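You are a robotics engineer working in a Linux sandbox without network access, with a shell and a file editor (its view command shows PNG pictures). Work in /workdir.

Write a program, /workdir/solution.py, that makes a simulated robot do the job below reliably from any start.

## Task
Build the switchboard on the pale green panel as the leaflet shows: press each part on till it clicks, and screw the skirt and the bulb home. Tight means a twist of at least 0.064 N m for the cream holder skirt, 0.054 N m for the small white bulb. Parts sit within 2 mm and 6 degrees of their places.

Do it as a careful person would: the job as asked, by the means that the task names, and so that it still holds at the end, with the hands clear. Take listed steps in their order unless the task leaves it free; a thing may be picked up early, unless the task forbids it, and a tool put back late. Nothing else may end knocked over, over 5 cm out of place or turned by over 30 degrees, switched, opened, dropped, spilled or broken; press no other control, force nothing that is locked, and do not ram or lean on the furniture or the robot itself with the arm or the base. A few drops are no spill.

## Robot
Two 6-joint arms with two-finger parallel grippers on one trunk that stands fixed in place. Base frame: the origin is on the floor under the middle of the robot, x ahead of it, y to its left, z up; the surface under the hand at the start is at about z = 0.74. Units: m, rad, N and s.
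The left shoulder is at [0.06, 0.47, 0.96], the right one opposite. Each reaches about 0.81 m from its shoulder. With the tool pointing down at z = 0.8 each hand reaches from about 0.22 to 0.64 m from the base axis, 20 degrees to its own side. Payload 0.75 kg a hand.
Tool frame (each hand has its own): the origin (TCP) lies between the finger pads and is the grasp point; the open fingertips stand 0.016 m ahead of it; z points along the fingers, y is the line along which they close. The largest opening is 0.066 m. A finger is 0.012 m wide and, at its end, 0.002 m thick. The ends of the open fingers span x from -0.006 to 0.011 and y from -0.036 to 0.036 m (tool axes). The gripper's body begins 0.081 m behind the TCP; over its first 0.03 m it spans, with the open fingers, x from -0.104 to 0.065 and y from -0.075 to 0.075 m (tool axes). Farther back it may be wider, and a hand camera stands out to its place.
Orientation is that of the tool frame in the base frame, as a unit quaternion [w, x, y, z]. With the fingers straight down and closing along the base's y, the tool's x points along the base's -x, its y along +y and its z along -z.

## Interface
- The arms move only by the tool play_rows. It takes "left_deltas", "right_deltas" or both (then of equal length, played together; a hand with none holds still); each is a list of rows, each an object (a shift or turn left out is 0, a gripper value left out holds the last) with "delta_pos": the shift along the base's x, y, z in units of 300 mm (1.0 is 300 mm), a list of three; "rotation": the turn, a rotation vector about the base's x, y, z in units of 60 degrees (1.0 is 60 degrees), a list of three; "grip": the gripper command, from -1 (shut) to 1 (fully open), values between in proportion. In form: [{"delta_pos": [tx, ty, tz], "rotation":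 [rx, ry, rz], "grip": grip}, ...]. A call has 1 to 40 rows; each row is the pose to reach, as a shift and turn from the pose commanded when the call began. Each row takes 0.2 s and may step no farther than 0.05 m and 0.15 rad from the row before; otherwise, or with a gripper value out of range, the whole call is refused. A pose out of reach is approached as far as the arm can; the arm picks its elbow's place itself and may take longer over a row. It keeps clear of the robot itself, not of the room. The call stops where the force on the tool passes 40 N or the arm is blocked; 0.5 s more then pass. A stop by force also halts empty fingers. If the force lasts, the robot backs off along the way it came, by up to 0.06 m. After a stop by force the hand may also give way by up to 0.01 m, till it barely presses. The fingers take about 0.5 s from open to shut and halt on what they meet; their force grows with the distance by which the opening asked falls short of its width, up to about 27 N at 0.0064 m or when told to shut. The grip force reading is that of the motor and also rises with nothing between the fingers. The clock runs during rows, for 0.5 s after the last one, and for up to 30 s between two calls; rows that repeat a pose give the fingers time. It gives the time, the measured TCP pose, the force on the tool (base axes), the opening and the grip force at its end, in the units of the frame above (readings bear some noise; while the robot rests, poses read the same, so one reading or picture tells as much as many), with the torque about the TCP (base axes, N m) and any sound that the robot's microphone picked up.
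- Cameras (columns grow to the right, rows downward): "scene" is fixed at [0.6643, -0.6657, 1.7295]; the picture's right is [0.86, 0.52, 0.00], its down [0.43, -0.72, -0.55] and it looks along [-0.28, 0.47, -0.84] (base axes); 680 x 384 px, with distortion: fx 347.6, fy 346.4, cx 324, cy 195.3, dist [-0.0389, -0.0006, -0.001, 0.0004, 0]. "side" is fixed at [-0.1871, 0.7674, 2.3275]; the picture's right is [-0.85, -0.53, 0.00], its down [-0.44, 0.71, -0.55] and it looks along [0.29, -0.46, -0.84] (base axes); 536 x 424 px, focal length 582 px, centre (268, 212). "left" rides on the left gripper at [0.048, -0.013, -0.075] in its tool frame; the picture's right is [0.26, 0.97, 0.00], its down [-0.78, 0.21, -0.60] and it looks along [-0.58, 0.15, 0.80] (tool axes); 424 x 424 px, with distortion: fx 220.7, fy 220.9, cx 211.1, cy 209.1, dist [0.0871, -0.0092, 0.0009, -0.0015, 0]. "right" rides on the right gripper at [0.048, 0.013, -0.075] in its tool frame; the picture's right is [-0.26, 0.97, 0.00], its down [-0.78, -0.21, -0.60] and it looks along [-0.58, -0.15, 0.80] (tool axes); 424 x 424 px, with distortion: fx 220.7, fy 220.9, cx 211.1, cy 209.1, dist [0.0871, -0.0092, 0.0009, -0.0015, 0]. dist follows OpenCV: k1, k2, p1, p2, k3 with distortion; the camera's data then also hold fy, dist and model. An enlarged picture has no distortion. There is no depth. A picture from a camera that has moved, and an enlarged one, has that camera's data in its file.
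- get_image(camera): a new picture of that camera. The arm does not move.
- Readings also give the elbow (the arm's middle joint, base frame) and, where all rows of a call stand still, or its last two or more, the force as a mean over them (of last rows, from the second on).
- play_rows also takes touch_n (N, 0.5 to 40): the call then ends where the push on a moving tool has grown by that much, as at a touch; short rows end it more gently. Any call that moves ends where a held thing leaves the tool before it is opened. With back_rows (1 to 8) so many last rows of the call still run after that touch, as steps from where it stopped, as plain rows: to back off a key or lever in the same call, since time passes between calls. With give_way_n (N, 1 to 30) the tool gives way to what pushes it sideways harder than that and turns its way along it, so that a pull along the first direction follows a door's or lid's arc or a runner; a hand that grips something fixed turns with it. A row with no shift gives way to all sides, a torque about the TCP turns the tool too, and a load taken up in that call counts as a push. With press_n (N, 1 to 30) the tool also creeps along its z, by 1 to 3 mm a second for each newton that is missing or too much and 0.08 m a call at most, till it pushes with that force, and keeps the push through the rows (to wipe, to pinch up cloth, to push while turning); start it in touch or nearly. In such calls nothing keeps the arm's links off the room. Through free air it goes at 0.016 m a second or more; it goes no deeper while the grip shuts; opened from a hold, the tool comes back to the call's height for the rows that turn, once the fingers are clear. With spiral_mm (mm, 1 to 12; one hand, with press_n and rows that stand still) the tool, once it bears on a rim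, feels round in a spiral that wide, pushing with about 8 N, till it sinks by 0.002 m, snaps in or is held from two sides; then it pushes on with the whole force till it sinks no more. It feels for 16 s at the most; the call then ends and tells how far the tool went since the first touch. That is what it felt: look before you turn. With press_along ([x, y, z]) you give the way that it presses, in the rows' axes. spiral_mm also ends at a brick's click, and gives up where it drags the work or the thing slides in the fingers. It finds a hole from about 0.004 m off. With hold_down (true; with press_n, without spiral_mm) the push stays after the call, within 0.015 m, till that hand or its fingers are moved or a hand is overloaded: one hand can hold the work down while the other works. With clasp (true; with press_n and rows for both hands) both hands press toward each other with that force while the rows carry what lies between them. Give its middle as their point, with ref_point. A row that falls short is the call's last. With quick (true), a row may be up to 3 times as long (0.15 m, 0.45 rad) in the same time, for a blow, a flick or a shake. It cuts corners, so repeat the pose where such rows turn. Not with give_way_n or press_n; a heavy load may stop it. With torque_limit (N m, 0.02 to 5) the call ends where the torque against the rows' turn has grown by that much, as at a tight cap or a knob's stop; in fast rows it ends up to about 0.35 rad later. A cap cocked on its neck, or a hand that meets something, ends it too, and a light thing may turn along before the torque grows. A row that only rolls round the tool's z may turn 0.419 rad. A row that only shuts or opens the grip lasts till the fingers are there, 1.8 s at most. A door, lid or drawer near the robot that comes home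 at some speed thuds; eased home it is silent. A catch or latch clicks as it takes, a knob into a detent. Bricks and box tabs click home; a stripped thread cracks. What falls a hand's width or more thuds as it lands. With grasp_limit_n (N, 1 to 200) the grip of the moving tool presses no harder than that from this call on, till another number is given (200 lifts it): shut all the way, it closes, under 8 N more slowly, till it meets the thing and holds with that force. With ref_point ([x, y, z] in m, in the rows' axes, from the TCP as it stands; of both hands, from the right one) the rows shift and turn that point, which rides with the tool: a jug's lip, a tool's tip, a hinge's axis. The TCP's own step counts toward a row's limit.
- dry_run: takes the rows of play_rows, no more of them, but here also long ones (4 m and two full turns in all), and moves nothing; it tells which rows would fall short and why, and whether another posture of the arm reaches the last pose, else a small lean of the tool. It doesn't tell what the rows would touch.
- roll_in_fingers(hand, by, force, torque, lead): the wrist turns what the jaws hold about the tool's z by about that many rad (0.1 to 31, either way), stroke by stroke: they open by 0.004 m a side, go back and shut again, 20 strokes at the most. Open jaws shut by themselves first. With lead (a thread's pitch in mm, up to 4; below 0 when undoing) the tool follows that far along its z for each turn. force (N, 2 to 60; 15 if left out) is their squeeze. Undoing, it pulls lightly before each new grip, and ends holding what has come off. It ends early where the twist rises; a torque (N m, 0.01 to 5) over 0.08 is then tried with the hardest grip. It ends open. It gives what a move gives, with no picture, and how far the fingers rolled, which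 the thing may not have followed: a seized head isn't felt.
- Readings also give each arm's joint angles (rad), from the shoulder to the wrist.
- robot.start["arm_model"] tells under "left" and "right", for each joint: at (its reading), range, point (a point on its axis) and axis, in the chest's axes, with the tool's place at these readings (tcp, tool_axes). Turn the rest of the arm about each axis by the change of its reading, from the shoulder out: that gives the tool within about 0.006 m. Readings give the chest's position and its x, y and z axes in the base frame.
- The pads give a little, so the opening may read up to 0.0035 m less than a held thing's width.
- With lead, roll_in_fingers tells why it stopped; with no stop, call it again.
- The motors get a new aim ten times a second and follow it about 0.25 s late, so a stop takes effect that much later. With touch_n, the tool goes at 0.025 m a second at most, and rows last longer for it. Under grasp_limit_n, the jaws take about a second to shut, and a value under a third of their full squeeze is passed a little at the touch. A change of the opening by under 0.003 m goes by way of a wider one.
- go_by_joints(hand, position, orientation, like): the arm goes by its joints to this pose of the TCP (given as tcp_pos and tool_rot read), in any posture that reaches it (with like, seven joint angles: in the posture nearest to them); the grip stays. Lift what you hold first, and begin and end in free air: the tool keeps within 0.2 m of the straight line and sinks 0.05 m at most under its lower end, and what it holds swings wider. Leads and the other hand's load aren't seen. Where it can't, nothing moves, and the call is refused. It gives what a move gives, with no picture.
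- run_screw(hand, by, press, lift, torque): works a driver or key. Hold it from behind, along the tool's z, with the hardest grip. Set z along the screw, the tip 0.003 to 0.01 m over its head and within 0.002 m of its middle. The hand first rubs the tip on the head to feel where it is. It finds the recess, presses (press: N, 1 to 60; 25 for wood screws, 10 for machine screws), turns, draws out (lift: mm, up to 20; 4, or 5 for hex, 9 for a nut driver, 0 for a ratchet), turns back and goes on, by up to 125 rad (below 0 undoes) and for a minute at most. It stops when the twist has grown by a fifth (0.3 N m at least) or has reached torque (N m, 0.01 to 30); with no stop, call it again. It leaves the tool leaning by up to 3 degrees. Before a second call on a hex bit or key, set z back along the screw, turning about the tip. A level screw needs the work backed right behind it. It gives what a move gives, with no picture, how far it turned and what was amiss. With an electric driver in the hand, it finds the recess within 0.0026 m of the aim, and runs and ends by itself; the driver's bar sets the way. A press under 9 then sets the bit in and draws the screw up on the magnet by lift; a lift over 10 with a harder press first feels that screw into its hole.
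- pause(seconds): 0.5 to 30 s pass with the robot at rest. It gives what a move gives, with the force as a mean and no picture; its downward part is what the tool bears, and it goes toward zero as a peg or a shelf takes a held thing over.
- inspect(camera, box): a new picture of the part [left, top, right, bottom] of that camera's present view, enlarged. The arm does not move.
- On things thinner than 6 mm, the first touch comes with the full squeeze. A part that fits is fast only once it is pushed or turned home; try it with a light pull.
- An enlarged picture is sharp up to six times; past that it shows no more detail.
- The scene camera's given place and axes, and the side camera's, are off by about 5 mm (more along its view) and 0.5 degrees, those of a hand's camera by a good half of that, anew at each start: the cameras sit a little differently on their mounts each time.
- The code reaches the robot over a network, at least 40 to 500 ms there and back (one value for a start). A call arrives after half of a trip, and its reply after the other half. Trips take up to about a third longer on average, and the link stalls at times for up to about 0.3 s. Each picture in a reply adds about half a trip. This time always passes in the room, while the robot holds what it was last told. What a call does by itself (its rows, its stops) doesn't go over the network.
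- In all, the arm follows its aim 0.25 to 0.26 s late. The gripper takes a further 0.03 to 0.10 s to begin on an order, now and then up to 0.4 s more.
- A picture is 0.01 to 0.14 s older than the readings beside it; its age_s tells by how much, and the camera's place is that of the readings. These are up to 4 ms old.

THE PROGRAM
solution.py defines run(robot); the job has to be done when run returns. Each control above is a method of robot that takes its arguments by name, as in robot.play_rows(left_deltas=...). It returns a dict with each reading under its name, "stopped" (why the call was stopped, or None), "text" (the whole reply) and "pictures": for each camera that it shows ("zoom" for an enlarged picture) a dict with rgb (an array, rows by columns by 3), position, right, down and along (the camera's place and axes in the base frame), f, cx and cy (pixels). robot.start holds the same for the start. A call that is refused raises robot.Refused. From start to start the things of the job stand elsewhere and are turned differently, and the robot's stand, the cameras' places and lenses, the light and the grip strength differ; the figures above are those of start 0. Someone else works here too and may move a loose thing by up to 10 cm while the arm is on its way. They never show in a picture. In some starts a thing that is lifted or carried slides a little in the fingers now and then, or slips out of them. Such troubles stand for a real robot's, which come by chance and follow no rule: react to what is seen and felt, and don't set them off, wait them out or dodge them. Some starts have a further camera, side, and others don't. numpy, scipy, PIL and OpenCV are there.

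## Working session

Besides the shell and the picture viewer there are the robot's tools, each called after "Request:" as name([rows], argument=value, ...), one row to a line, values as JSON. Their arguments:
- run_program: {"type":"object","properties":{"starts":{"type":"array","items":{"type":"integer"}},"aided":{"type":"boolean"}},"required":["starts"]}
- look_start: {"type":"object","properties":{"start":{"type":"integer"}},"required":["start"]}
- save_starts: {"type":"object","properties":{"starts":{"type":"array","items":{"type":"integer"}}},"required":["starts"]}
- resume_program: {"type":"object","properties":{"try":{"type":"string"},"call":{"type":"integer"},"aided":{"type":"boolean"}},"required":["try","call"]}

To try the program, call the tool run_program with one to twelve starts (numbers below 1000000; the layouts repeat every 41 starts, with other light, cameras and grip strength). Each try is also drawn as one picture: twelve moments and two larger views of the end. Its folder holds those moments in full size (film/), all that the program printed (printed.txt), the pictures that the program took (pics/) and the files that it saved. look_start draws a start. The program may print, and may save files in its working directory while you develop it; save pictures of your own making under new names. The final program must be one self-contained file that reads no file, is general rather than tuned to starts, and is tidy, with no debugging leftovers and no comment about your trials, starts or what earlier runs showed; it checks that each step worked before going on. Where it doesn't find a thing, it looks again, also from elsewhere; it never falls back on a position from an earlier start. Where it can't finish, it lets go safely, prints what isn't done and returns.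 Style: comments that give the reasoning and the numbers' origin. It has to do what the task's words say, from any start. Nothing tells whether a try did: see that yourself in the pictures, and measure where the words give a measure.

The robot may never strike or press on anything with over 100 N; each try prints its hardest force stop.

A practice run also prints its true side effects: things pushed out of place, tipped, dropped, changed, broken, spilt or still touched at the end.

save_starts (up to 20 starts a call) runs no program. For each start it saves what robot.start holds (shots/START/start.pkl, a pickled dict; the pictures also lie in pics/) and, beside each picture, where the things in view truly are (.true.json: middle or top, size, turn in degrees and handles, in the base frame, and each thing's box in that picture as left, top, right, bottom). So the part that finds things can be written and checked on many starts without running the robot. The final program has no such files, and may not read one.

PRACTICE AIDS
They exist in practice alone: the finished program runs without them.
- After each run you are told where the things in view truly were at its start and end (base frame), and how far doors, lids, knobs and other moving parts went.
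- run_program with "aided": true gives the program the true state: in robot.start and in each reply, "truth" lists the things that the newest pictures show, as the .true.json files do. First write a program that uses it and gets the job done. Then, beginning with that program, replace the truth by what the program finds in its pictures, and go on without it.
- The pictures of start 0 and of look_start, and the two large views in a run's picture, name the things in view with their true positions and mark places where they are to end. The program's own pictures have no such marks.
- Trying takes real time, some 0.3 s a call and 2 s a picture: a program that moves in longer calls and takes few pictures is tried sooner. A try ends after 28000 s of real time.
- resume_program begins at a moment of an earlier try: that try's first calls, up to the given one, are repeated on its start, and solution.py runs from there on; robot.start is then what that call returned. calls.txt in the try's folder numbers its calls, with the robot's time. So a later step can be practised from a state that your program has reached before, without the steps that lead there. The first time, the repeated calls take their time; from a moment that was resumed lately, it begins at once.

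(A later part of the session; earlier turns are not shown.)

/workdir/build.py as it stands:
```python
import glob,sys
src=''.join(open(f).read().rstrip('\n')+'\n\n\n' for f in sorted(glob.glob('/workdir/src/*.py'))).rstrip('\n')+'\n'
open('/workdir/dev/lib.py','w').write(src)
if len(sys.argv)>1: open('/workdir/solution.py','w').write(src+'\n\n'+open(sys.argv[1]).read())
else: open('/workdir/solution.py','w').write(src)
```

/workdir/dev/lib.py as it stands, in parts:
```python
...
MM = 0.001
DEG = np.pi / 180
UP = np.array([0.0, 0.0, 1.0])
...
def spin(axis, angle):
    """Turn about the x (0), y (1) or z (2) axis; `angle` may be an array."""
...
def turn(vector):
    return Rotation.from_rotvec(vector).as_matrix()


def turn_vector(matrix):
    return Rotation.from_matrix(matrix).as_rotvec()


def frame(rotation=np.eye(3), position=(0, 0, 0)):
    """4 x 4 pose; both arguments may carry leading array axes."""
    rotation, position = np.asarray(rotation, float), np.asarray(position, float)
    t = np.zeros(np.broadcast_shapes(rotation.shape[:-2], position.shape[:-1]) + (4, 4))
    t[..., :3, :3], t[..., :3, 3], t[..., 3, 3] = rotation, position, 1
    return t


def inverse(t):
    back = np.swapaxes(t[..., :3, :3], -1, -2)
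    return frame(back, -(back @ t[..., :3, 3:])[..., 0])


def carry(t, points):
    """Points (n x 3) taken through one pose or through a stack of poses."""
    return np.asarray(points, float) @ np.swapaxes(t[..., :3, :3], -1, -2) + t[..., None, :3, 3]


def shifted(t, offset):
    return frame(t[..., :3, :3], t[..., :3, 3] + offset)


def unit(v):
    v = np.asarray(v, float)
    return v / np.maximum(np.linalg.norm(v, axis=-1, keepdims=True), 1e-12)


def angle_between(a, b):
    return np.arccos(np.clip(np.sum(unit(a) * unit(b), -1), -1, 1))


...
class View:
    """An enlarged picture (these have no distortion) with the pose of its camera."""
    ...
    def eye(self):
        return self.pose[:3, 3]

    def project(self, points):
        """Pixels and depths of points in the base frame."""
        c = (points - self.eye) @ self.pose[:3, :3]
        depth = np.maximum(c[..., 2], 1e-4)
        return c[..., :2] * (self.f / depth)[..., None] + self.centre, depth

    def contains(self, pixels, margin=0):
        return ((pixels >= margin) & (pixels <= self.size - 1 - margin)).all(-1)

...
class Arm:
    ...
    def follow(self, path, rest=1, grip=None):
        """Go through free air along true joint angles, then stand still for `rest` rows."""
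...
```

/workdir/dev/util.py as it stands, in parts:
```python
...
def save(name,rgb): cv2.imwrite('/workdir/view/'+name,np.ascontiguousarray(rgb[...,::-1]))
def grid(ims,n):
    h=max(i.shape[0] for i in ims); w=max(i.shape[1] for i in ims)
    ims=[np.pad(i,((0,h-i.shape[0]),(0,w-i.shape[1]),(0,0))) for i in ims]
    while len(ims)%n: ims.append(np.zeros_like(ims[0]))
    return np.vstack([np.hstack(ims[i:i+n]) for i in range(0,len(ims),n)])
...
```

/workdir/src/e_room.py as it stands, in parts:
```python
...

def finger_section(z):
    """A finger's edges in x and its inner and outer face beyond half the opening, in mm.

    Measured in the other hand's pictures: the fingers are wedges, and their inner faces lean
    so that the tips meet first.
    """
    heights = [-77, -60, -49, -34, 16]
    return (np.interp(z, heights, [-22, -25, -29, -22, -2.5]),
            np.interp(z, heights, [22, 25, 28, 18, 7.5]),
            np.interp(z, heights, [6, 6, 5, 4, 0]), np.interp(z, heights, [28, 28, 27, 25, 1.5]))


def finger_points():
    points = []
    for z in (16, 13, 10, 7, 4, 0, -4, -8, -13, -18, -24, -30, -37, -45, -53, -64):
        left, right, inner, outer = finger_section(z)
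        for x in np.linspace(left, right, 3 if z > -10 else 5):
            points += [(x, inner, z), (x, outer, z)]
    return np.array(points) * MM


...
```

View /workdir/view/a.png

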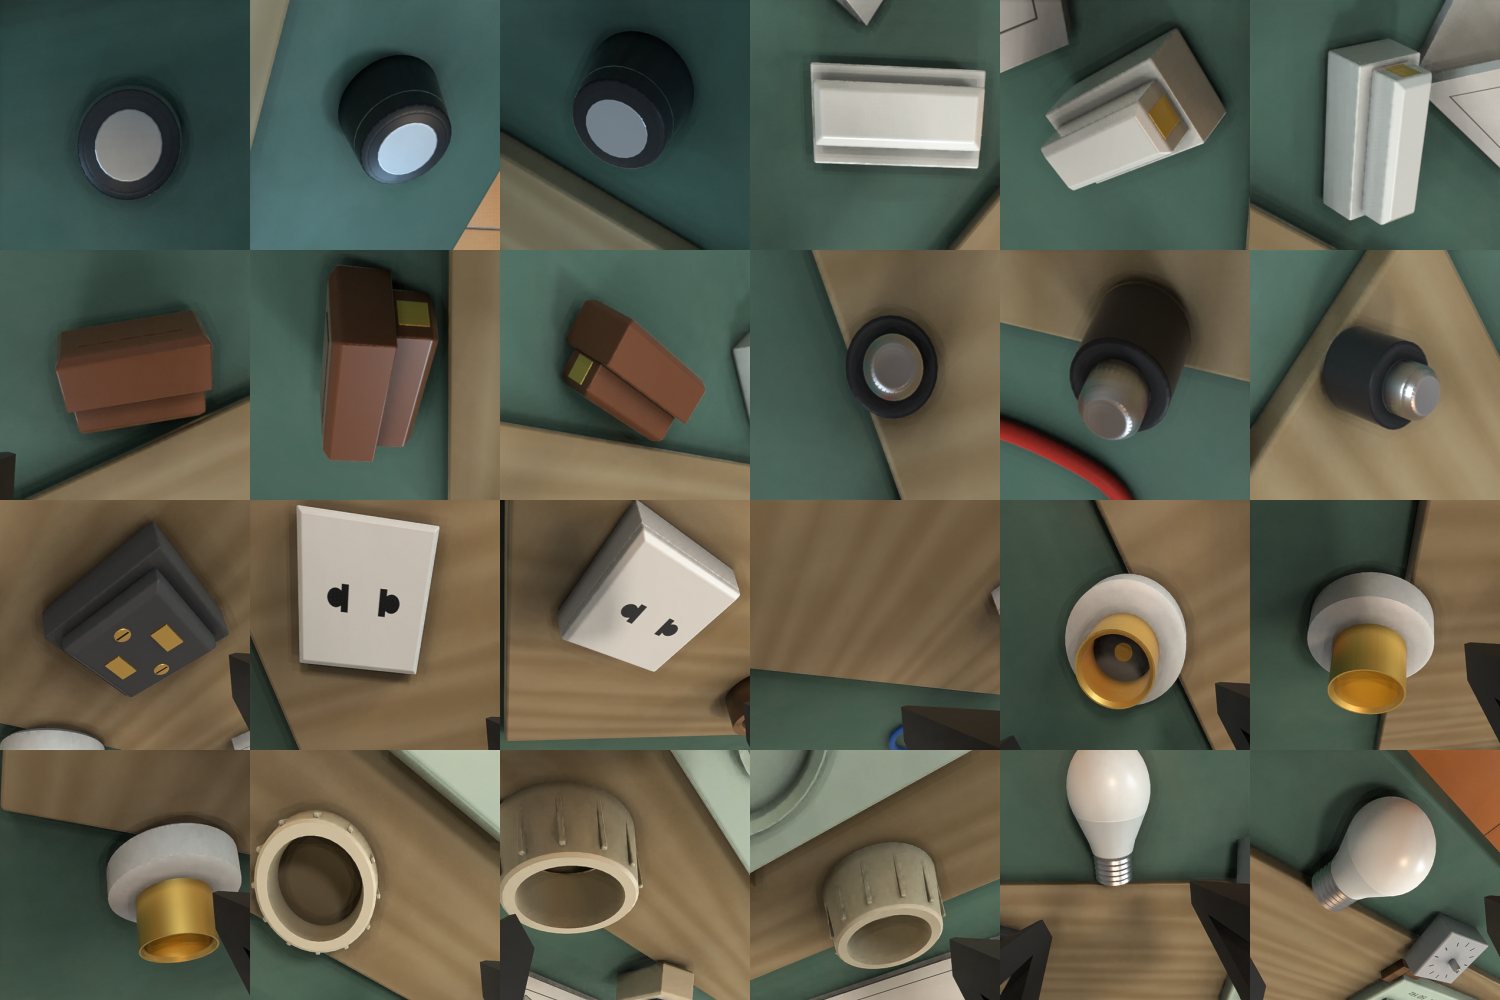

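```bash
cd /workdir && cat > src/d_shapes.py <<'E'
# ---------------------------------------------------------------------------------------------
# Shapes
# ---------------------------------------------------------------------------------------------

def sweep(rings, at=(0, 0)):
    """Flat faces through a list of rings, from the middle of the underside to that of the top.

    A ring is (radius, z) or (half length, half width, z) in mm. A word among them names the
    colour of the faces that follow. Gives corners (band, face, 4, 3), colours and roundness.
    """
    loops, colours, rounded = [], [], False
    for ring in rings:
        if isinstance(ring, str):
            colour = ring
            continue
        rounded = len(ring) == 2
        angles = np.arange(24) * np.pi / 12
        outline = (np.c_[np.cos(angles), np.sin(angles)] * 1.004 if rounded
                   else np.array([(1, 1), (-1, 1), (-1, -1), (1, -1)]))
        loops.append(np.c_[outline * np.maximum(ring[:-1], 1e-3) + at, np.full(len(outline), ring[-1])])
        colours.append(colour)
    low, high = np.array(loops[:-1]) * MM, np.array(loops[1:]) * MM
    return np.stack([low, np.roll(low, -1, 1), np.roll(high, -1, 1), high], 2), colours[1:], rounded


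def face_normals(faces):
    """Normals as long as the faces' areas."""
    return np.cross(faces[..., 2, :] - faces[..., 0, :], faces[..., 3, :] - faces[..., 1, :]) / 2


def hidden(points, eye, faces, slack=0.6 * MM):
    """Which points lie behind one of the faces, as seen from the eye."""
    corners, normals = faces - eye, face_normals(faces)
    level = (corners[:, 0] * normals).sum(1)
    corners, normals, level = corners[level < 0], normals[level < 0], level[level < 0]
    rays = (points - eye) - slack * unit(points - eye)
    behind = rays @ normals.T < level
    for k in range(4):
        behind &= rays @ np.cross(corners[:, k], corners[:, k - 1]).T >= 0
    return behind.any(1)


def spread_directions(count):
    k = np.arange(count) + 0.5
    z, angle = 1 - 2 * k / count, k * np.pi * (3 - 5 ** 0.5)
    return np.c_[np.sqrt(1 - z * z) * np.cos(angle), np.sqrt(1 - z * z) * np.sin(angle), z]


DIRECTIONS = spread_directions(160)


class Shape:
    """A part's surface, sampled along its edges and over its faces. z is up when it is seated."""

    def __init__(self, *sweeps):
        self.rounded = sweeps[0][2]
        self.faces = np.vstack([s[0].reshape(-1, 4, 3) for s in sweeps])
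        self.corners = np.unique(self.faces.reshape(-1, 3), axis=0)
        self.low, self.high = self.corners.min(0), self.corners.max(0)
        self.middle = (self.low + self.high) / 2
        self.radius = np.linalg.norm(self.corners - self.middle, axis=1).max()
        self.sample_edges(sweeps)
        self.sample_faces(np.concatenate([np.repeat(s[1], s[0].shape[1]) for s in sweeps]))

    def sample_edges(self, sweeps):
        edges = []
        for faces, colours, rounded in sweeps:
            normals = unit(face_normals(faces))
            for band, k in np.ndindex(faces.shape[:2]):
                a, b, _, d = faces[band, k]
                here, beside, below = normals[band, k], normals[band, k - 1], normals[max(band - 1, 0), k]
                # How plainly an edge shows when the faces on both sides are seen: fully where
                # the colour changes, faintly at a crease, not at all on a smooth bend.
                painted = band == 0 or colours[band] != colours[band - 1]
                edges.append((a, b, here, below, 1.0 if painted else 0.4 * (here @ below < 0.85)))
                edges.append((a, d, here, beside, 0.4 * (not rounded and here @ beside < 0.85)))
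        samples = []
        for a, b, *rest in edges:
            length = np.linalg.norm(b - a)
            count = int(length / (2.2 * MM) + 0.8)
            samples += [(a + (b - a) * (k + 0.5) / count, unit(b - a), length / count, *rest)
                        for k in range(count)]
        (self.edge_points, self.edge_ways, self.edge_lengths, self.normals_a, self.normals_b,
         self.edge_marks) = map(np.array, zip(*samples))

    def sample_faces(self, colours, count=260):
        """Spots of equal area, and how large each of them looks from each of the DIRECTIONS."""
        normals = face_normals(self.faces)
        areas = np.linalg.norm(normals, axis=1)
        k = np.arange(count) + 0.5
        place = np.interp(k / count * areas.sum(), np.r_[0, np.cumsum(areas)], np.arange(len(areas) + 1))
        which, u, v = place.astype(int), place[:, None] % 1, (k[:, None] * 0.618034) % 1
        a, b, c, d = np.moveaxis(self.faces[which], 1, 0)
        # Faces narrow toward one side, so the way across is warped to keep the spots even.
        near, far = (np.linalg.norm(e, axis=1, keepdims=True) for e in (b - a, c - d))
        v = v * (near + far) / (near + np.sqrt(near ** 2 + v * (far ** 2 - near ** 2)))
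        self.spots = (a + (b - a) * u) * (1 - v) + (d + (c - d) * u) * v
        self.spot_normals, self.spot_colours = unit(normals[which]), colours[which]
        self.spot_sizes = np.array([
            np.maximum(self.spot_normals @ way, 0) * ~hidden(self.spots, way, self.faces, 0.05 * MM)
            for way in DIRECTIONS]) * areas.sum() / count

    def outline(self, eye):
        """The edge samples that show from an eye in the shape's frame, and how plainly."""
        rays = eye - self.edge_points
        front_a, front_b = (rays * self.normals_a).sum(1) > 0, (rays * self.normals_b).sum(1) > 0
        marks = np.where(front_a != front_b, 1.0, self.edge_marks * front_a)
        ids = np.flatnonzero(marks)
        lifted = self.edge_points[ids] + 0.1 * MM * (self.normals_a[ids] + self.normals_b[ids])
        ids = ids[~hidden(lifted, eye, self.faces)]
        return ids, marks[ids]


def finger_section(z):
    """A finger's edges in x and its inner and outer face beyond half the opening, in mm.

    Measured in the other hand's pictures: the fingers are wedges, and their inner faces lean
    so that the tips meet first.
    """
    heights = [-77, -60, -49, -34, 16]
    return (np.interp(z, heights, [-22, -25, -29, -22, -2.5]),
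            np.interp(z, heights, [22, 25, 28, 18, 7.5]),
            np.interp(z, heights, [6, 6, 5, 4, 0]), np.interp(z, heights, [28, 28, 27, 25, 1.5]))


def finger_faces(opening, margin=1.5):
    """Both fingers in the tool frame, grown by a margin in mm, as faces that hide things."""
    loops = []
    for z in (-60, -49, -34, 16 + margin):
        left, right, inner, outer = np.array(finger_section(z)) + margin * np.array([-1, 1, -1, 1])
        loops.append([(right, outer, z), (left, outer, z), (left, inner, z), (right, inner, z)])
    low = np.array(loops) * MM + [0, opening / 2, 0]
    low, high = low[:-1], low[1:]
    one = np.stack([low, np.roll(low, -1, 1), np.roll(high, -1, 1), high], 2).reshape(-1, 4, 3)
    return np.vstack([one, one[:, ::-1] * [1, -1, 1]])
E
python3 - <<'E'
s=open('/workdir/src/e_room.py').read()
a=s.index('def finger_section'); b=s.index('def finger_points')
open('/workdir/src/e_room.py','w').write(s[:a]+s[b:])
E
cat > src/f_fit.py <<'E'
# ---------------------------------------------------------------------------------------------
# Fitting a shape to the edges in pictures
# ---------------------------------------------------------------------------------------------

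def slopes(view):
    """The picture's structure tensor, on a scale that gives dark things their contrast too."""
    if not hasattr(view, "tensor"):
        light = cv2.GaussianBlur(np.log(view.rgb.astype(np.float32) + 14), (0, 0), 1.1)
        gx, gy = (cv2.Sobel(light, -1, k, 1 - k) / 8 for k in (1, 0))
        view.tensor = np.dstack([(gx * gx).mean(2), (gx * gy).mean(2), (gy * gy).mean(2)])
    return view.tensor


def match_edges(shape, pose, view, blur, screens):
    """Compare the shape's outline with the picture, looking some `blur` metres to each side.

    Gives for each sample that should show: its point, the direction in which it can be told
    to move, how far the picture's edge lies that way, its weight, and how well it is found.
    """
    ids, marks = shape.outline(carry(inverse(pose), view.eye[None])[0])
    points, ways = carry(pose, shape.edge_points[ids]), shape.edge_ways[ids] @ pose[:3, :3].T
    pixels, depth = view.project(points)
    keep = view.contains(pixels, 4) & ~hidden(points, view.eye, screens)
    if keep.sum() < 6:
        return None
    points, ways, pixels, depth = points[keep], ways[keep], pixels[keep], depth[keep]
    across = np.cross(unit(points - view.eye), ways)
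    weights = marks[keep] * shape.edge_lengths[ids[keep]] * np.linalg.norm(across, axis=1)
    across = unit(across)
    run = unit(view.project(points + 1e-4 * ways)[0] - pixels)
    normal = np.c_[-run[:, 1], run[:, 0]]
    scale = ((view.project(points + 1e-4 * across)[0] - pixels) * normal).sum(1) / 1e-4
    normal, scale = normal * np.sign(scale)[:, None], np.maximum(np.abs(scale), 1)
    width = np.maximum(blur * scale, 0.8)[:, None]
    reach = int(min(2.6 * np.median(width), 60)) + 2
    steps = np.arange(-reach, reach + 1)
    line = (pixels[:, None] + steps[:, None] * normal[:, None]).astype(np.float32)
    xx, xy, yy = np.moveaxis(cv2.remap(slopes(view), line, None, cv2.INTER_LINEAR), -1, 0)
    nx, ny = normal[:, :1], normal[:, 1:]
    power = np.maximum(xx * nx * nx + 2 * xy * nx * ny + yy * ny * ny, 1e-10)
    slope = np.sqrt(power)
    before, here, after = slope[:, :-2], slope[:, 1:-1], slope[:, 2:]
    offsets = steps[1:-1] + 0.5 * (before - after) / np.minimum(before - 2 * here + after, -1e-6)
    # An edge counts by its slope (0.015 a pixel is thrice the grain) and if it runs the right way.
    strength = ((here >= before) & (here > after)) * here ** 2 / (here ** 2 + 0.015 ** 2)
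    strength *= np.minimum(power / (xx + yy + 1e-10), 1)[:, 1:-1] ** 5
    belief = strength * np.exp(-0.5 * (offsets / width) ** 2)
    found = belief.max(1)
    belief *= strength * np.sqrt(here)
    shifts = (belief * offsets).sum(1) / (belief.sum(1) + 1e-9) / scale
    return points, across, shifts, weights, found


def fit(shape, pose, views, doubt, screens=None, blurs=(2.0, 1.5, 1.0, 0.7, 0.5, 0.35, 0.3), prior=None):
    """Move a shape onto the edges in the views; gives its pose and the share of edges found.

    `doubt` is the 6 x 6 covariance (shift of the middle, turn) of the prior pose, which is the
    starting pose unless given. `screens` holds, for each view, the faces that hide things.
    """
    prior = pose if prior is None else prior
    screens = screens or [view.screens for view in views]
    stiffness, share = np.linalg.inv(doubt), 0.0
    for blur in np.array(blurs) * MM:
        middle = carry(pose, shape.middle[None])[0]
        astray = np.r_[middle - carry(prior, shape.middle[None])[0],
                       turn_vector(pose[:3, :3] @ prior[:3, :3].T)]
        matrix, pull, seen, due = stiffness.copy(), -stiffness @ astray, 0.0, 1e-9
        for view, screen in zip(views, screens):
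            matched = match_edges(shape, pose, view, blur, screen)
            if matched is None:
                continue
            points, across, shifts, weights, found = matched
            seen, due = seen + weights @ found, due + weights.sum()
            rows = np.c_[across, np.cross(points - middle, across)]
            # Each 8 mm of edge counts as one measurement, good to about the blur.
            weights = weights * found / (8 * MM) / (0.2 * MM + 0.6 * blur) ** 2
            own, own_pull = rows.T @ (rows * weights[:, None]), rows.T @ (weights * shifts)
            # The camera's own place is uncertain too, which takes weight off plain shifts.
            give = own[:, :3] @ np.linalg.inv(own[:3, :3] + np.eye(3) / view.doubt ** 2)
            matrix += own - give @ own[:3]
            pull += own_pull - give @ own_pull[:3]
        step = np.linalg.solve(matrix, pull)
        rotation = turn(step[3:])
        pose, share = frame(rotation, middle + step[:3] - rotation @ middle) @ pose, seen / due
    return pose, share
E
cat > dev/shapes0.py <<'E'
# nominal ring tables (mm) for the dimension fit
def screw(x,y,z,r=2.5): return (['brass',(r,z+.4),(0,z+.5)],(x,y))
def patch(c,x,y,z,hx,hy): return ([c,(hx,hy,z+.1),(0,0,z+.11)],(x,y))
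def carrier(c): return [([c,(0,0,0),(19.5,5.5,0),(21,7,1.5),(21,7,11),(22,11.5,11.01),(22,11.5,24.5),(20.5,10,26),(0,0,26)],(0,0))]
def base(c): return [([c,(0,0,0),(26,12.5,0),(27,13.5,1),(27,13.5,18.5),(22,8,18.5),(21,7,17.5),(21,7,7),(0,0,7)],(0,0)),screw(24.5,0,18.5,2),screw(-24.5,0,18.5,2)]
T={
'breaker':[(['black',(0,0,0),(29,15,0),(30,16,1),(30,16,27),(29,15,28),(13,12,28),(13,12,35),(12,11,36),(4,9,36),'red',(4,9,42),(3,8,43),(0,0,43)],(0,0))]+[screw(a*21.5,b*7.5,28,2.8) for a in(1,-1) for b in(1,-1)],
'white base':base('white'),'brown base':base('brown'),'white carrier':carrier('white'),'brown carrier':carrier('brown'),
'switch':[(['cream',(0,0,0),(20.5,10.5,0),(22,12,1.5),(22,12,18.5),(20.5,10.5,20),(13,7,20),'blue',(13,7,23),(12,6,24),(0,0,24)],(0,0))],
'bush':[(['black',(0,0),(5.5,0),(6.5,1),(6.5,16),(5.5,17),(3.2,17),(3.2,3),(0,3)],(0,0))],
'lamp body':[(['black',(0,0),(8,0),(9,1),(9,16),(8,17),(5,17),'steel',(5,23),(3.2,25),(0,25)],(0,0))],
'lens':[(['red',(0,9),(5.3,9),(5.3,0),(9,0),(9,11),(8,14),(5,16.3),(0,17)],(0,0))],
'regulator':[(['grey',(0,0,0),(21.5,21.5,0),(23,23,1.5),(23,23,20.5),(21.5,21.5,22),(0,0,22)],(0,0)),(['steel',(3,22),(3,33),(2,34),(0,34)],(0,0))],
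'knob':[(['black',(0,11),(3.3,11),(3.3,0),(12.5,0),(12.5,14),(10.5,16),(8,16),'steel',(0,16)],(0,0))],
'outlet base':[(['black',(0,0,0),(21,21,0),(22,22,1),(22,22,13),(21,21,14),(17,17,14),(17,17,18.5),(15.5,15.5,20),(0,0,20)],(0,0)),patch('brass',0,8,20,5,2.8),patch('brass',0,-8,20,5,2.8),screw(11,0,20),screw(-11,0,20)],
'cover':[(['white',(0,0,6),(17.5,17.5,6),(17.5,17.5,0),(22,22,0),(22,22,10.5),(20.5,20.5,12),(0,0,12)],(0,0)),patch('black',0,6.35,12,4,.9),patch('black',0,-6.35,12,4,.9),(['black',(2.5,12.1),(0,12.11)],(0,9.5)),(['black',(2.5,12.1),(0,12.11)],(0,-9.5))],
'holder':[(['white',(0,0),(25.5,0),(26.5,1),(26.5,14),(25.5,15),(15,15),'brass',(15,38),(13.5,38),(13.5,18),'black',(0,18)],(0,0))],
'skirt':[(['cream',(16,0),(20,0),(21,1),(21,27),(20,28),(16,28),(16,0)],(0,0))],
'bulb':[(['steel',(0,0),(8,0),(10,3),(10,18),'white',(11,19),(13,26),(20,41),(22.5,52.5),(20.8,61),(16,68.4),(8.6,73.3),(0,75)],(0,0))],
}
NAMES={'black circuit breaker':'breaker','white fuse base':'white base','brown fuse base':'brown base','white fuse carrier':'white carrier','brown fuse carrier':'brown carrier','cream light switch':'switch','rubber cable bush':'bush','pilot lamp body':'lamp body','red lamp lens':'lens','grey fan regulator':'regulator','black regulator knob':'knob','outlet contact base':'outlet base','white outlet cover':'cover'}
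E
cat > dev/fit2.py <<'E'
import sys,time; sys.path.insert(0,'/workdir/dev')
from util import *; from lib import *; from shapes0 import T,NAMES
np.set_printoptions(precision=2,suppress=True,linewidth=200)
def mk(d):
    v=View.__new__(View); v.__dict__.update(d); v.doubt=.7*MM; v.screens=carry(v.tool,finger_faces(v.width).reshape(-1,3)).reshape(-1,4,3); return v
def build(t): return Shape(*[sweep(r,a) for r,a in t])
def draw(shape,pose,v,S=300,im=None):
    if im is None: im=cv2.resize(v.rgb,(S,S),interpolation=cv2.INTER_AREA)
    ids,m=shape.outline(carry(inverse(pose),v.eye[None])[0]); p=carry(pose,shape.edge_points[ids]); k=~hidden(p,v.eye,v.screens)
    u=(v.project(p[k])[0]+.5)*im.shape[0]/424-.5
    for a,w in zip(u,m[k]): cv2.circle(im,tuple(np.round(a*16).astype(int)),10,(255,0,255) if w>.5 else (0,255,255),-1,cv2.LINE_AA,4)
    return im
def doubt(t,r): return np.diag([t*MM]*3+[r*DEG]*3)**2
def items(runs):
    for r in runs:
        d=pickle.load(open(r+'/data.pkl','rb'))
        for i in range(0,len(d['close']),3):
            t=d['close'][i][0]; yield NAMES.get(t['name'],t['name']),t,[mk(v) for _,v in d['close'][i:i+3]]
def from_truth(s,t,vs):
    best=None
    Rs=[spin(2,(t['yaw']+90)*DEG)] if t['tilt']==0 else [spin(2,a*DEG)@spin(0,t['tilt']*DEG)@spin(2,b*DEG) for a in range(0,360,30) for b in ([0] if s.rounded or t['tilt']>40 else [t['yaw']+90-a])]
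    for R in Rs:
        p=frame(R,t['centre']-R@s.middle); p,sh=fit(s,p,vs,doubt(3,15),blurs=(2,2,1.5,1.5,1,1,.7,.5,.35,.3,.3))
        if best is None or sh>best[1]: best=p,sh
    return best
if __name__=='__main__':
    t0=time.time(); S={k:build(t) for k,t in T.items()}; print('build',time.time()-t0); out=[]; ims=[]
    for n,t,vs in items(['runs/009_start20','runs/009_start36']):
        t0=time.time(); p,sh=from_truth(S[n],t,vs); out.append((n,t,vs,p))
        print(n,t['tilt'],'share %.2f'%sh,(carry(p,S[n].middle[None])[0]-t['centre'])*1e3,'tilt %.1f'%(angle_between(p[:3,2],UP)/DEG),'%.2fs'%(time.time()-t0))
        ims.append(draw(S[n],p,vs[1],250))
    pickle.dump([(n,t,[{k:x for k,x in v.__dict__.items() if k!='tensor'} for v in vs],p) for n,t,vs,p in out],open('dev/fit2.pkl','wb'))
    save('a.png',grid(ims,8))
E
python3 build.py && python3 dev/fit2.py
```

```text
build 0.5756916999816895
knob 0 share 0.48 [ 4.69 -1.44  1.67] tilt 4.6 0.08s
cover 12 share 0.57 [ 3.72 -0.92  1.18] tilt 11.6 0.59s
regulator 0 share 0.65 [ 3.3  -1.63  2.02] tilt 0.7 0.09s
outlet base 0 share 0.42 [ 3.34 -0.78  1.2 ] tilt 2.0 0.11s
switch 90 share 0.54 [ 2.8  -2.54 -0.56] tilt 93.3 0.47s
brown base 0 share 0.54 [ 2.13 -0.04  1.06] tilt 1.7 0.06s
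bush 0 share 0.55 [ 2.27 -0.98  1.2 ] tilt 1.9 0.07s
lamp body 90 share 0.64 [ 2.61 -0.67  0.5 ] tilt 89.5 0.52s
brown carrier 0 share 0.45 [ 2.2  -0.89 -1.2 ] tilt 1.5 0.07s
bush 0 share 0.56 [ 2.25 -0.79  1.07] tilt 1.7 0.07s
switch 0 share 0.67 [ 1.89 -1.45 -1.3 ] tilt 0.2 0.08s
breaker 0 share 0.43 [ 1.71 -1.14 -2.03] tilt 0.6 0.10s
white base 0 share 0.52 [ 1.8  -1.45  0.62] tilt 0.8 0.10s
lens 0 share 0.70 [ 1.56 -1.47  0.66] tilt 0.6 0.09s
white carrier 90 share 0.59 [ 1.65 -1.07 -0.03] tilt 89.6 0.54s
switch 0 share 0.69 [ 2.01 -0.92 -1.13] tilt 0.2 0.08s
regulator 0 share 0.32 [-5.8  -2.48  0.92] tilt 0.5 0.09s
outlet base 14 share 0.29 [-4.64 -1.17 -0.28] tilt 10.3 0.73s
cover 0 share 0.46 [-7.3  -2.39 -0.23] tilt 0.1 0.09s
knob 0 share 0.43 [-5.4  -0.74 -0.79] tilt 5.3 0.10s
white base 0 share 0.52 [-3.02 -2.48  1.21] tilt 0.5 0.12s
breaker 0 share 0.38 [-1.98  0.71 -0.86] tilt 3.1 0.14s
white carrier 180 share 0.59 [-2.23 -3.56  0.53] tilt 179.7 0.57s
switch 0 share 0.62 [-2.02 -1.64 -1.04] tilt 0.5 0.09s
bush 0 share 0.48 [-1.92 -1.97  1.29] tilt 1.7 0.08s
brown carrier 64 share 0.53 [-1.45 -2.94  0.09] tilt 64.3 0.51s
bush 0 share 0.54 [-1.43 -1.73  1.49] tilt 1.8 0.08s
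switch 0 share 0.66 [-1.29 -1.37 -0.58] tilt 0.3 0.09s
lamp body 0 share 0.52 [-0.85 -2.83  1.62] tilt 2.0 0.08s
lens 0 share 0.67 [-0.89 -2.49  1.77] tilt 4.1 0.07s
brown base 0 share 0.54 [-1.13 -0.71  0.84] tilt 1.1 0.09s
switch 0 share 0.24 [ 0.12 -0.07  0.09] tilt 4.8 0.03s
```

View /workdir/view/a.png

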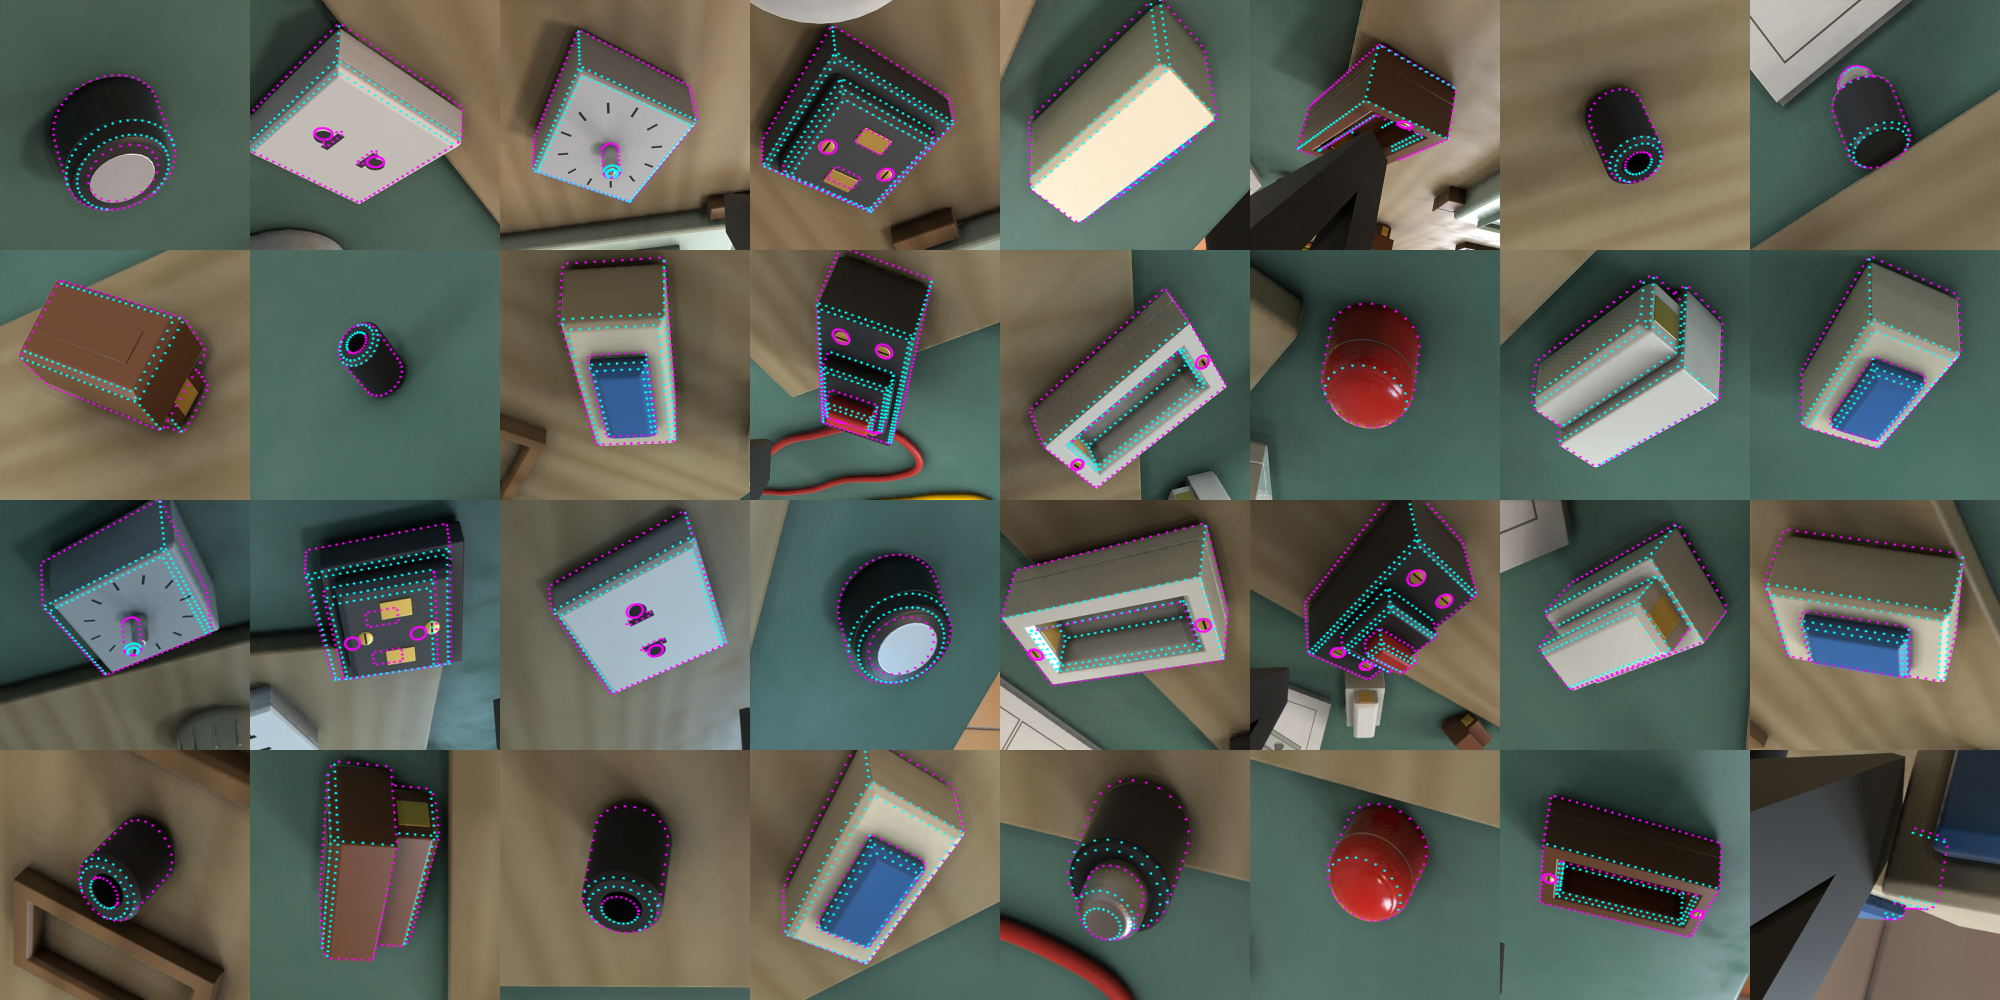

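```bash
cd /workdir && python3 - <<'E'
s=open('src/f_fit.py').read()
a=s.index('    stiffness, share = np.linalg.inv(doubt), 0.0')
s=s[:a]+'''    stiffness, share = np.linalg.inv(doubt), 0.0
    # Each camera's own place is uncertain too, so each view may see the shape a little shifted.
    for view in views:
        view.shift = np.zeros(3)
    for blur in np.array(blurs) * MM:
        middle = carry(pose, shape.middle[None])[0]
        astray = np.r_[middle - carry(prior, shape.middle[None])[0],
                       turn_vector(pose[:3, :3] @ prior[:3, :3].T)]
        matrix, pull, seen, due, terms = stiffness.copy(), -stiffness @ astray, 0.0, 1e-9, []
        for view, screen in zip(views, screens):
            matched = match_edges(shape, shifted(pose, view.shift), view, blur, screen)
            if matched is None:
                continue
            points, across, shifts, weights, found = matched
            seen, due = seen + weights @ found, due + weights.sum()
            rows = np.c_[across, np.cross(points - view.shift - middle, across)]
            # Each 8 mm of edge counts as one measurement, good to about the blur.
            weighted = rows.T * weights * found / (8 * MM) / (0.2 * MM + 0.6 * blur) ** 2
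            own, own_pull = weighted @ rows, weighted @ (shifts + across @ view.shift)
            give = np.linalg.inv(own[:3, :3] + np.eye(3) / view.doubt ** 2)
            matrix += own - own[:, :3] @ give @ own[:3]
            pull += own_pull - own[:, :3] @ give @ own_pull[:3]
            terms.append((view, give @ own_pull[:3], give @ own[:3]))
        step = np.linalg.solve(matrix, pull)
        for view, shift, slope in terms:
            view.shift = shift - slope @ step
        rotation = turn(step[3:])
        pose, share = frame(rotation, middle + step[:3] - rotation @ middle) @ pose, seen / due
    return pose, share
'''
open('src/f_fit.py','w').write(s)
E
python3 build.py
cat > dev/fit3.py <<'E'
# fit ring tables to close-ups
from fit2 import *
import copy,lib
def params(t):
    P={}
    for si,(rings,at) in enumerate(t):
        dec=si>0 and at!=(0,0)
        for r in rings:
            if isinstance(r,str): continue
            for c,x in enumerate(r):
                isz=c==len(r)-1
                if x>0: P[('z',round(x-(.4 if dec and x%.5>.3 else 0)+.001*0,0) if False else round(np.floor(x*2+.01)/2,1)) if isz else (('d' if dec else 's')+str(c)+str(len(r)),round(x,1))]=0
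        for c,x in enumerate(at):
            if x: P[('at'+str(c),abs(x))]=0
    return list(P)
def apply(t,keys,x):
    D=dict(zip(keys,x)); out=[]
    for si,(rings,at) in enumerate(t):
        dec=si>0 and at!=(0,0); R=[]
        for r in rings:
            if isinstance(r,str): R.append(r); continue
            R.append(tuple(v+(0 if v<=0 else D[('z',round(np.floor(v*2+.01)/2,1))] if c==len(r)-1 else D[(('d' if dec else 's')+str(c)+str(len(r)),round(v,1))]) for c,v in enumerate(r)))
        out.append((R,tuple(v+(np.sign(v)*D[('at'+str(c),abs(v))] if v else 0) for c,v in enumerate(at))))
    return out
def edges_only(t):
    s=Shape.__new__(Shape); s.sample_edges([sweep(r,a) for r,a in t]); return s.edge_points
def fitdims(t,obs,its=(1.2,1,.8,.6,.5,.4,.35,.3,.25,.25),sig=1.0):
    keys=params(t); x=np.zeros(len(keys)); n=len(keys)
    for b in its:
        s=build(apply(t,keys,x)); J=[]
        for k in range(n):
            for e in (1e-4,-1e-4):
                q=edges_only(apply(t,keys,x+e*np.eye(n)[k]))
                if q.shape==s.edge_points.shape: J.append((q-s.edge_points)/e); break
            else: J.append(0*s.edge_points)
        J=np.array(J); H=np.eye(n)/sig**2; g=-x/sig**2; shares=[]
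        for o in obs:
            vs=o[0]; o[1],sh=fit(s,o[1],vs,doubt(3,6),blurs=(2*b,b,b)); shares.append(sh); p=o[1]
            N=n+6+3*len(vs); A=np.zeros((N,N)); B=np.zeros(N); A[n:n+6,n:n+6]=np.linalg.inv(doubt(3,6)); mid=carry(p,s.middle[None])[0]
            for i,v in enumerate(vs):
                j=n+6+3*i; A[j:j+3,j:j+3]+=np.eye(3)/v.doubt**2; B[j:j+3]-=v.shift/v.doubt**2
                m=match_edges(s,shifted(p,v.shift),v,b*MM,v.screens)
                if m is None: continue
                pts,ac,shf,w,f=m; loc=carry(inverse(shifted(p,v.shift)),pts); ids=np.linalg.norm(loc[:,None]-s.edge_points,axis=2).argmin(1)
                R=np.zeros((len(pts),N)); R[:,:n]=np.einsum('kic,ic->ik',J[:,ids],ac@p[:3,:3]); R[:,n:n+3]=ac; R[:,n+3:n+6]=np.cross(pts-mid,ac); R[:,j:j+3]=ac
                W=R.T*w*f/(4*MM)/(.1*MM+.5*b*MM)**2; A+=W@R; B+=W@shf
            K=A[:n,n:]@np.linalg.inv(A[n:,n:]); H+=A[:n,:n]-K@A[n:,:n]; g+=B[:n]-K@B[n:]
        x+=np.linalg.solve(H,g)
    return apply(t,keys,x),np.array(shares)
def show(t): return '; '.join(' '.join(r if isinstance(r,str) else '('+','.join('%.1f'%v for v in r)+')' for r in rings)+(' @%.1f,%.1f'%at if at!=(0,0) else '') for rings,at in t if at[0]>=0 and at[1]>=0)
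if __name__=='__main__':
    D=pickle.load(open('dev/fit2.pkl','rb')); ims=[]
    v=mk(D[-1][2][1]); print(D[-1][1]['centre'],v.tool[:3,3],v.eye,v.read/DEG)
    for name in T:
        if name.startswith('brown') or (len(sys.argv)>1 and name not in sys.argv[1:]): continue
        obs=[[[mk(v) for v in vs],p] for n,t,vs,p in D[:-1] if n.replace('brown','white')==name]
        if not obs: continue
        s=build(T[name])
        for o in obs:
            for v in o[0]: v.doubt=1.2*MM
            o[1]=fit(s,o[1],o[0],doubt(3,6),blurs=(3,3,2,2,1.5,1))[0]
        t,sh=fitdims(T[name],obs); print(name,sh,show(t)); s=build(t)
        for o in obs[:2]:
            p=fit(s,o[1],o[0],doubt(3,6))[0]; v=o[0][1 if o is obs[0] else 2]; ims.append(draw(s,shifted(p,v.shift),v,300))
    save('a.png',grid(ims,6))
E
python3 dev/fit3.py
```

```text
[0.435, 0.561, 0.752] [0.34 0.43 0.77] [0.34 0.35 0.78] [ -37.96   32.47  127.78   54.13   61.54 -159.46]
breaker [0.68 0.54] black (0.0,0.0,0.0) (29.4,15.4,0.0) (29.8,15.8,1.7) (29.8,15.8,24.7) (29.4,15.4,26.2) (12.9,12.9,26.2) (12.9,12.9,32.7) (12.7,10.7,34.9) (3.5,7.9,34.9) red (3.5,7.9,41.7) (3.6,7.9,42.7) (0.0,0.0,42.7); brass (2.6,26.6) (0.0,29.2) @21.9,7.0
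white base [0.8  0.85 0.85 0.82] white (0.0,0.0,0.0) (25.8,12.1,0.0) (26.9,13.4,1.4) (26.9,13.4,18.6) (22.8,9.2,18.6) (21.0,7.4,16.3) (21.0,7.4,7.0) (0.0,0.0,7.0); brass (1.8,19.0) (0.0,19.0) @24.8,0.0
white carrier [0.75 0.87 0.85 0.8 ] white (0.0,0.0,0.0) (18.7,5.0,0.0) (20.5,7.0,2.0) (20.5,7.0,11.1) (21.8,11.4,11.1) (21.8,11.4,23.9) (20.0,9.5,25.9) (0.0,0.0,25.9)
switch [0.62 0.8  0.79 0.77 0.81] cream (0.0,0.0,0.0) (21.6,11.7,0.0) (21.8,11.9,0.8) (21.8,11.9,16.2) (21.6,11.7,17.2) (12.5,6.3,17.2) blue (12.5,6.3,20.2) (12.8,6.9,21.1) (0.0,0.0,21.1)
bush [0.86 0.88 0.84 0.87] black (0.0,0.0) (6.0,0.0) (7.0,1.3) (7.0,16.7) (6.0,17.7) (3.5,17.7) (3.5,3.1) (0.0,3.1)
lamp body [0.7  0.73] black (0.0,0.0) (8.6,0.0) (8.9,1.0) (8.9,16.5) (8.6,16.7) (5.6,16.7) steel (5.6,22.5) (3.8,24.7) (0.0,24.7)
lens [0.78 0.74] red (0.0,9.0) (5.3,9.0) (5.3,0.0) (9.0,0.0) (9.0,11.0) (8.8,13.5) (5.0,16.3) (0.0,17.0)
regulator [0.89 0.88] grey (0.0,0.0,0.0) (22.9,22.9,0.0) (22.9,22.9,1.5) (22.9,22.9,20.4) (22.9,22.9,20.4) (0.0,0.0,20.4); steel (2.9,20.4) (2.9,30.6) (1.0,33.3) (0.0,33.3)
knob [0.64 0.68] black (0.0,11.0) (3.3,11.0) (3.3,0.0) (11.7,0.0) (11.7,14.0) (11.0,17.3) (7.5,17.3) steel (0.0,17.3)
outlet base [0.81 0.74] black (0.0,0.0,0.0) (21.7,21.8,0.0) (21.8,21.9,0.4) (21.8,21.9,11.5) (21.7,21.8,11.8) (17.9,17.8,11.8) (17.9,17.8,16.6) (15.8,15.9,18.8) (0.0,0.0,18.8); brass (4.9,3.0,18.9) (0.0,0.0,19.0) @0.0,9.0; brass (2.5,19.2) (0.0,20.4) @10.9,0.0
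cover [0.75 0.84] white (0.0,0.0,6.0) (17.5,17.5,6.0) (17.5,17.5,0.0) (21.4,22.0,0.0) (21.4,22.0,10.3) (21.7,20.4,11.8) (0.0,0.0,11.8); black (4.0,0.0,11.9) (0.0,0.0,11.9) @0.0,5.3; black (3.5,11.9) (0.0,11.9) @0.0,8.6
```

```bash
cd /workdir && python3 - <<'E'
import sys; sys.path.insert(0,'dev')
from fit2 import *
for r in ('36','20'):
  d=pickle.load(open('runs/009_start%s/data.pkl'%r,'rb'))
  for i,(t,v) in enumerate(d['close']):
    v=mk(v); u,dep=v.project(np.array(t['centre'])); 
    ray=unit(t['centre']-v.eye); want=v.tool[:3,:3]@spin(1,-12*DEG)[:,2]
    a=angle_between(ray,want)/DEG
    if a>3 or (r=='36' and i>=42): print(r,i,t['name'],v.tool[:3,3],v.read/DEG,'off %.1f'%a,u)
E
tail -12 runs/009_start36/calls.txt
```

```text
36 42 brown fuse base [0.26 0.54 0.83] [  29.11  -11.    153.54  -18.66   30.23 -114.93] off 0.4 [213.67 216.95]
36 43 brown fuse base [0.28 0.49 0.83] [ -25.02    6.47  143.99   44.22   56.3  -136.25] off 0.8 [212.18 206.58]
36 44 brown fuse base [0.21 0.51 0.82] [  -1.54    3.37  146.7    18.14   54.33 -141.71] off 38.8 [-169.82 -365.34]
36 45 cream light switch [0.22 0.76 0.87] [  45.9    11.72  118.35   31.55   62.2  -143.67] off 90.1 [ 3555552.89 -2105561.03]
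36 46 cream light switch [0.34 0.43 0.77] [ -37.96   32.47  127.78   54.13   61.54 -159.46] off 22.6 [202.11 206.66]
36 47 cream light switch [-0.    0.83  0.96] [ 100.66    3.35  105.74   -0.99   69.14 -147.72] off 59.6 [727.36 193.3 ]
20 14 cream light switch [ 0.21 -0.2   0.84] [  69.36   12.87  122.07  -14.12   56.54 -121.64] off 26.7 [222.95 -65.76]
20 15 brown fuse base [ 0.5  -0.08  0.83] [  42.17   60.52   34.37   -1.16   87.87 -125.06] off 33.1 [ 185.91 -307.77]
20 16 brown fuse base [ 0.57 -0.18  0.78] [  17.48   59.17   52.91   38.42   71.24 -126.19] off 24.8 [218.03 202.46]
20 17 brown fuse base [0.44 0.02 0.98] [  61.92   34.48   65.84  -42.4    56.65 -113.31] off 27.4 [199.69 211.31]
20 33 black circuit breaker [0.5  0.24 0.82] [ -25.99   32.42   90.46   -4.32   48.25 -154.34] off 3.5 [194.42 205.62]
195 379.1 s play_rows
196 379.1 s inspect
197 381.5 s play_rows
198 381.5 s inspect
199 384.4 s play_rows
200 384.5 s inspect
201 388.7 s play_rows
202 388.7 s inspect
203 395.5 s play_rows
204 395.6 s inspect
205 398.8 s play_rows
206 399.6 s play_rows
```

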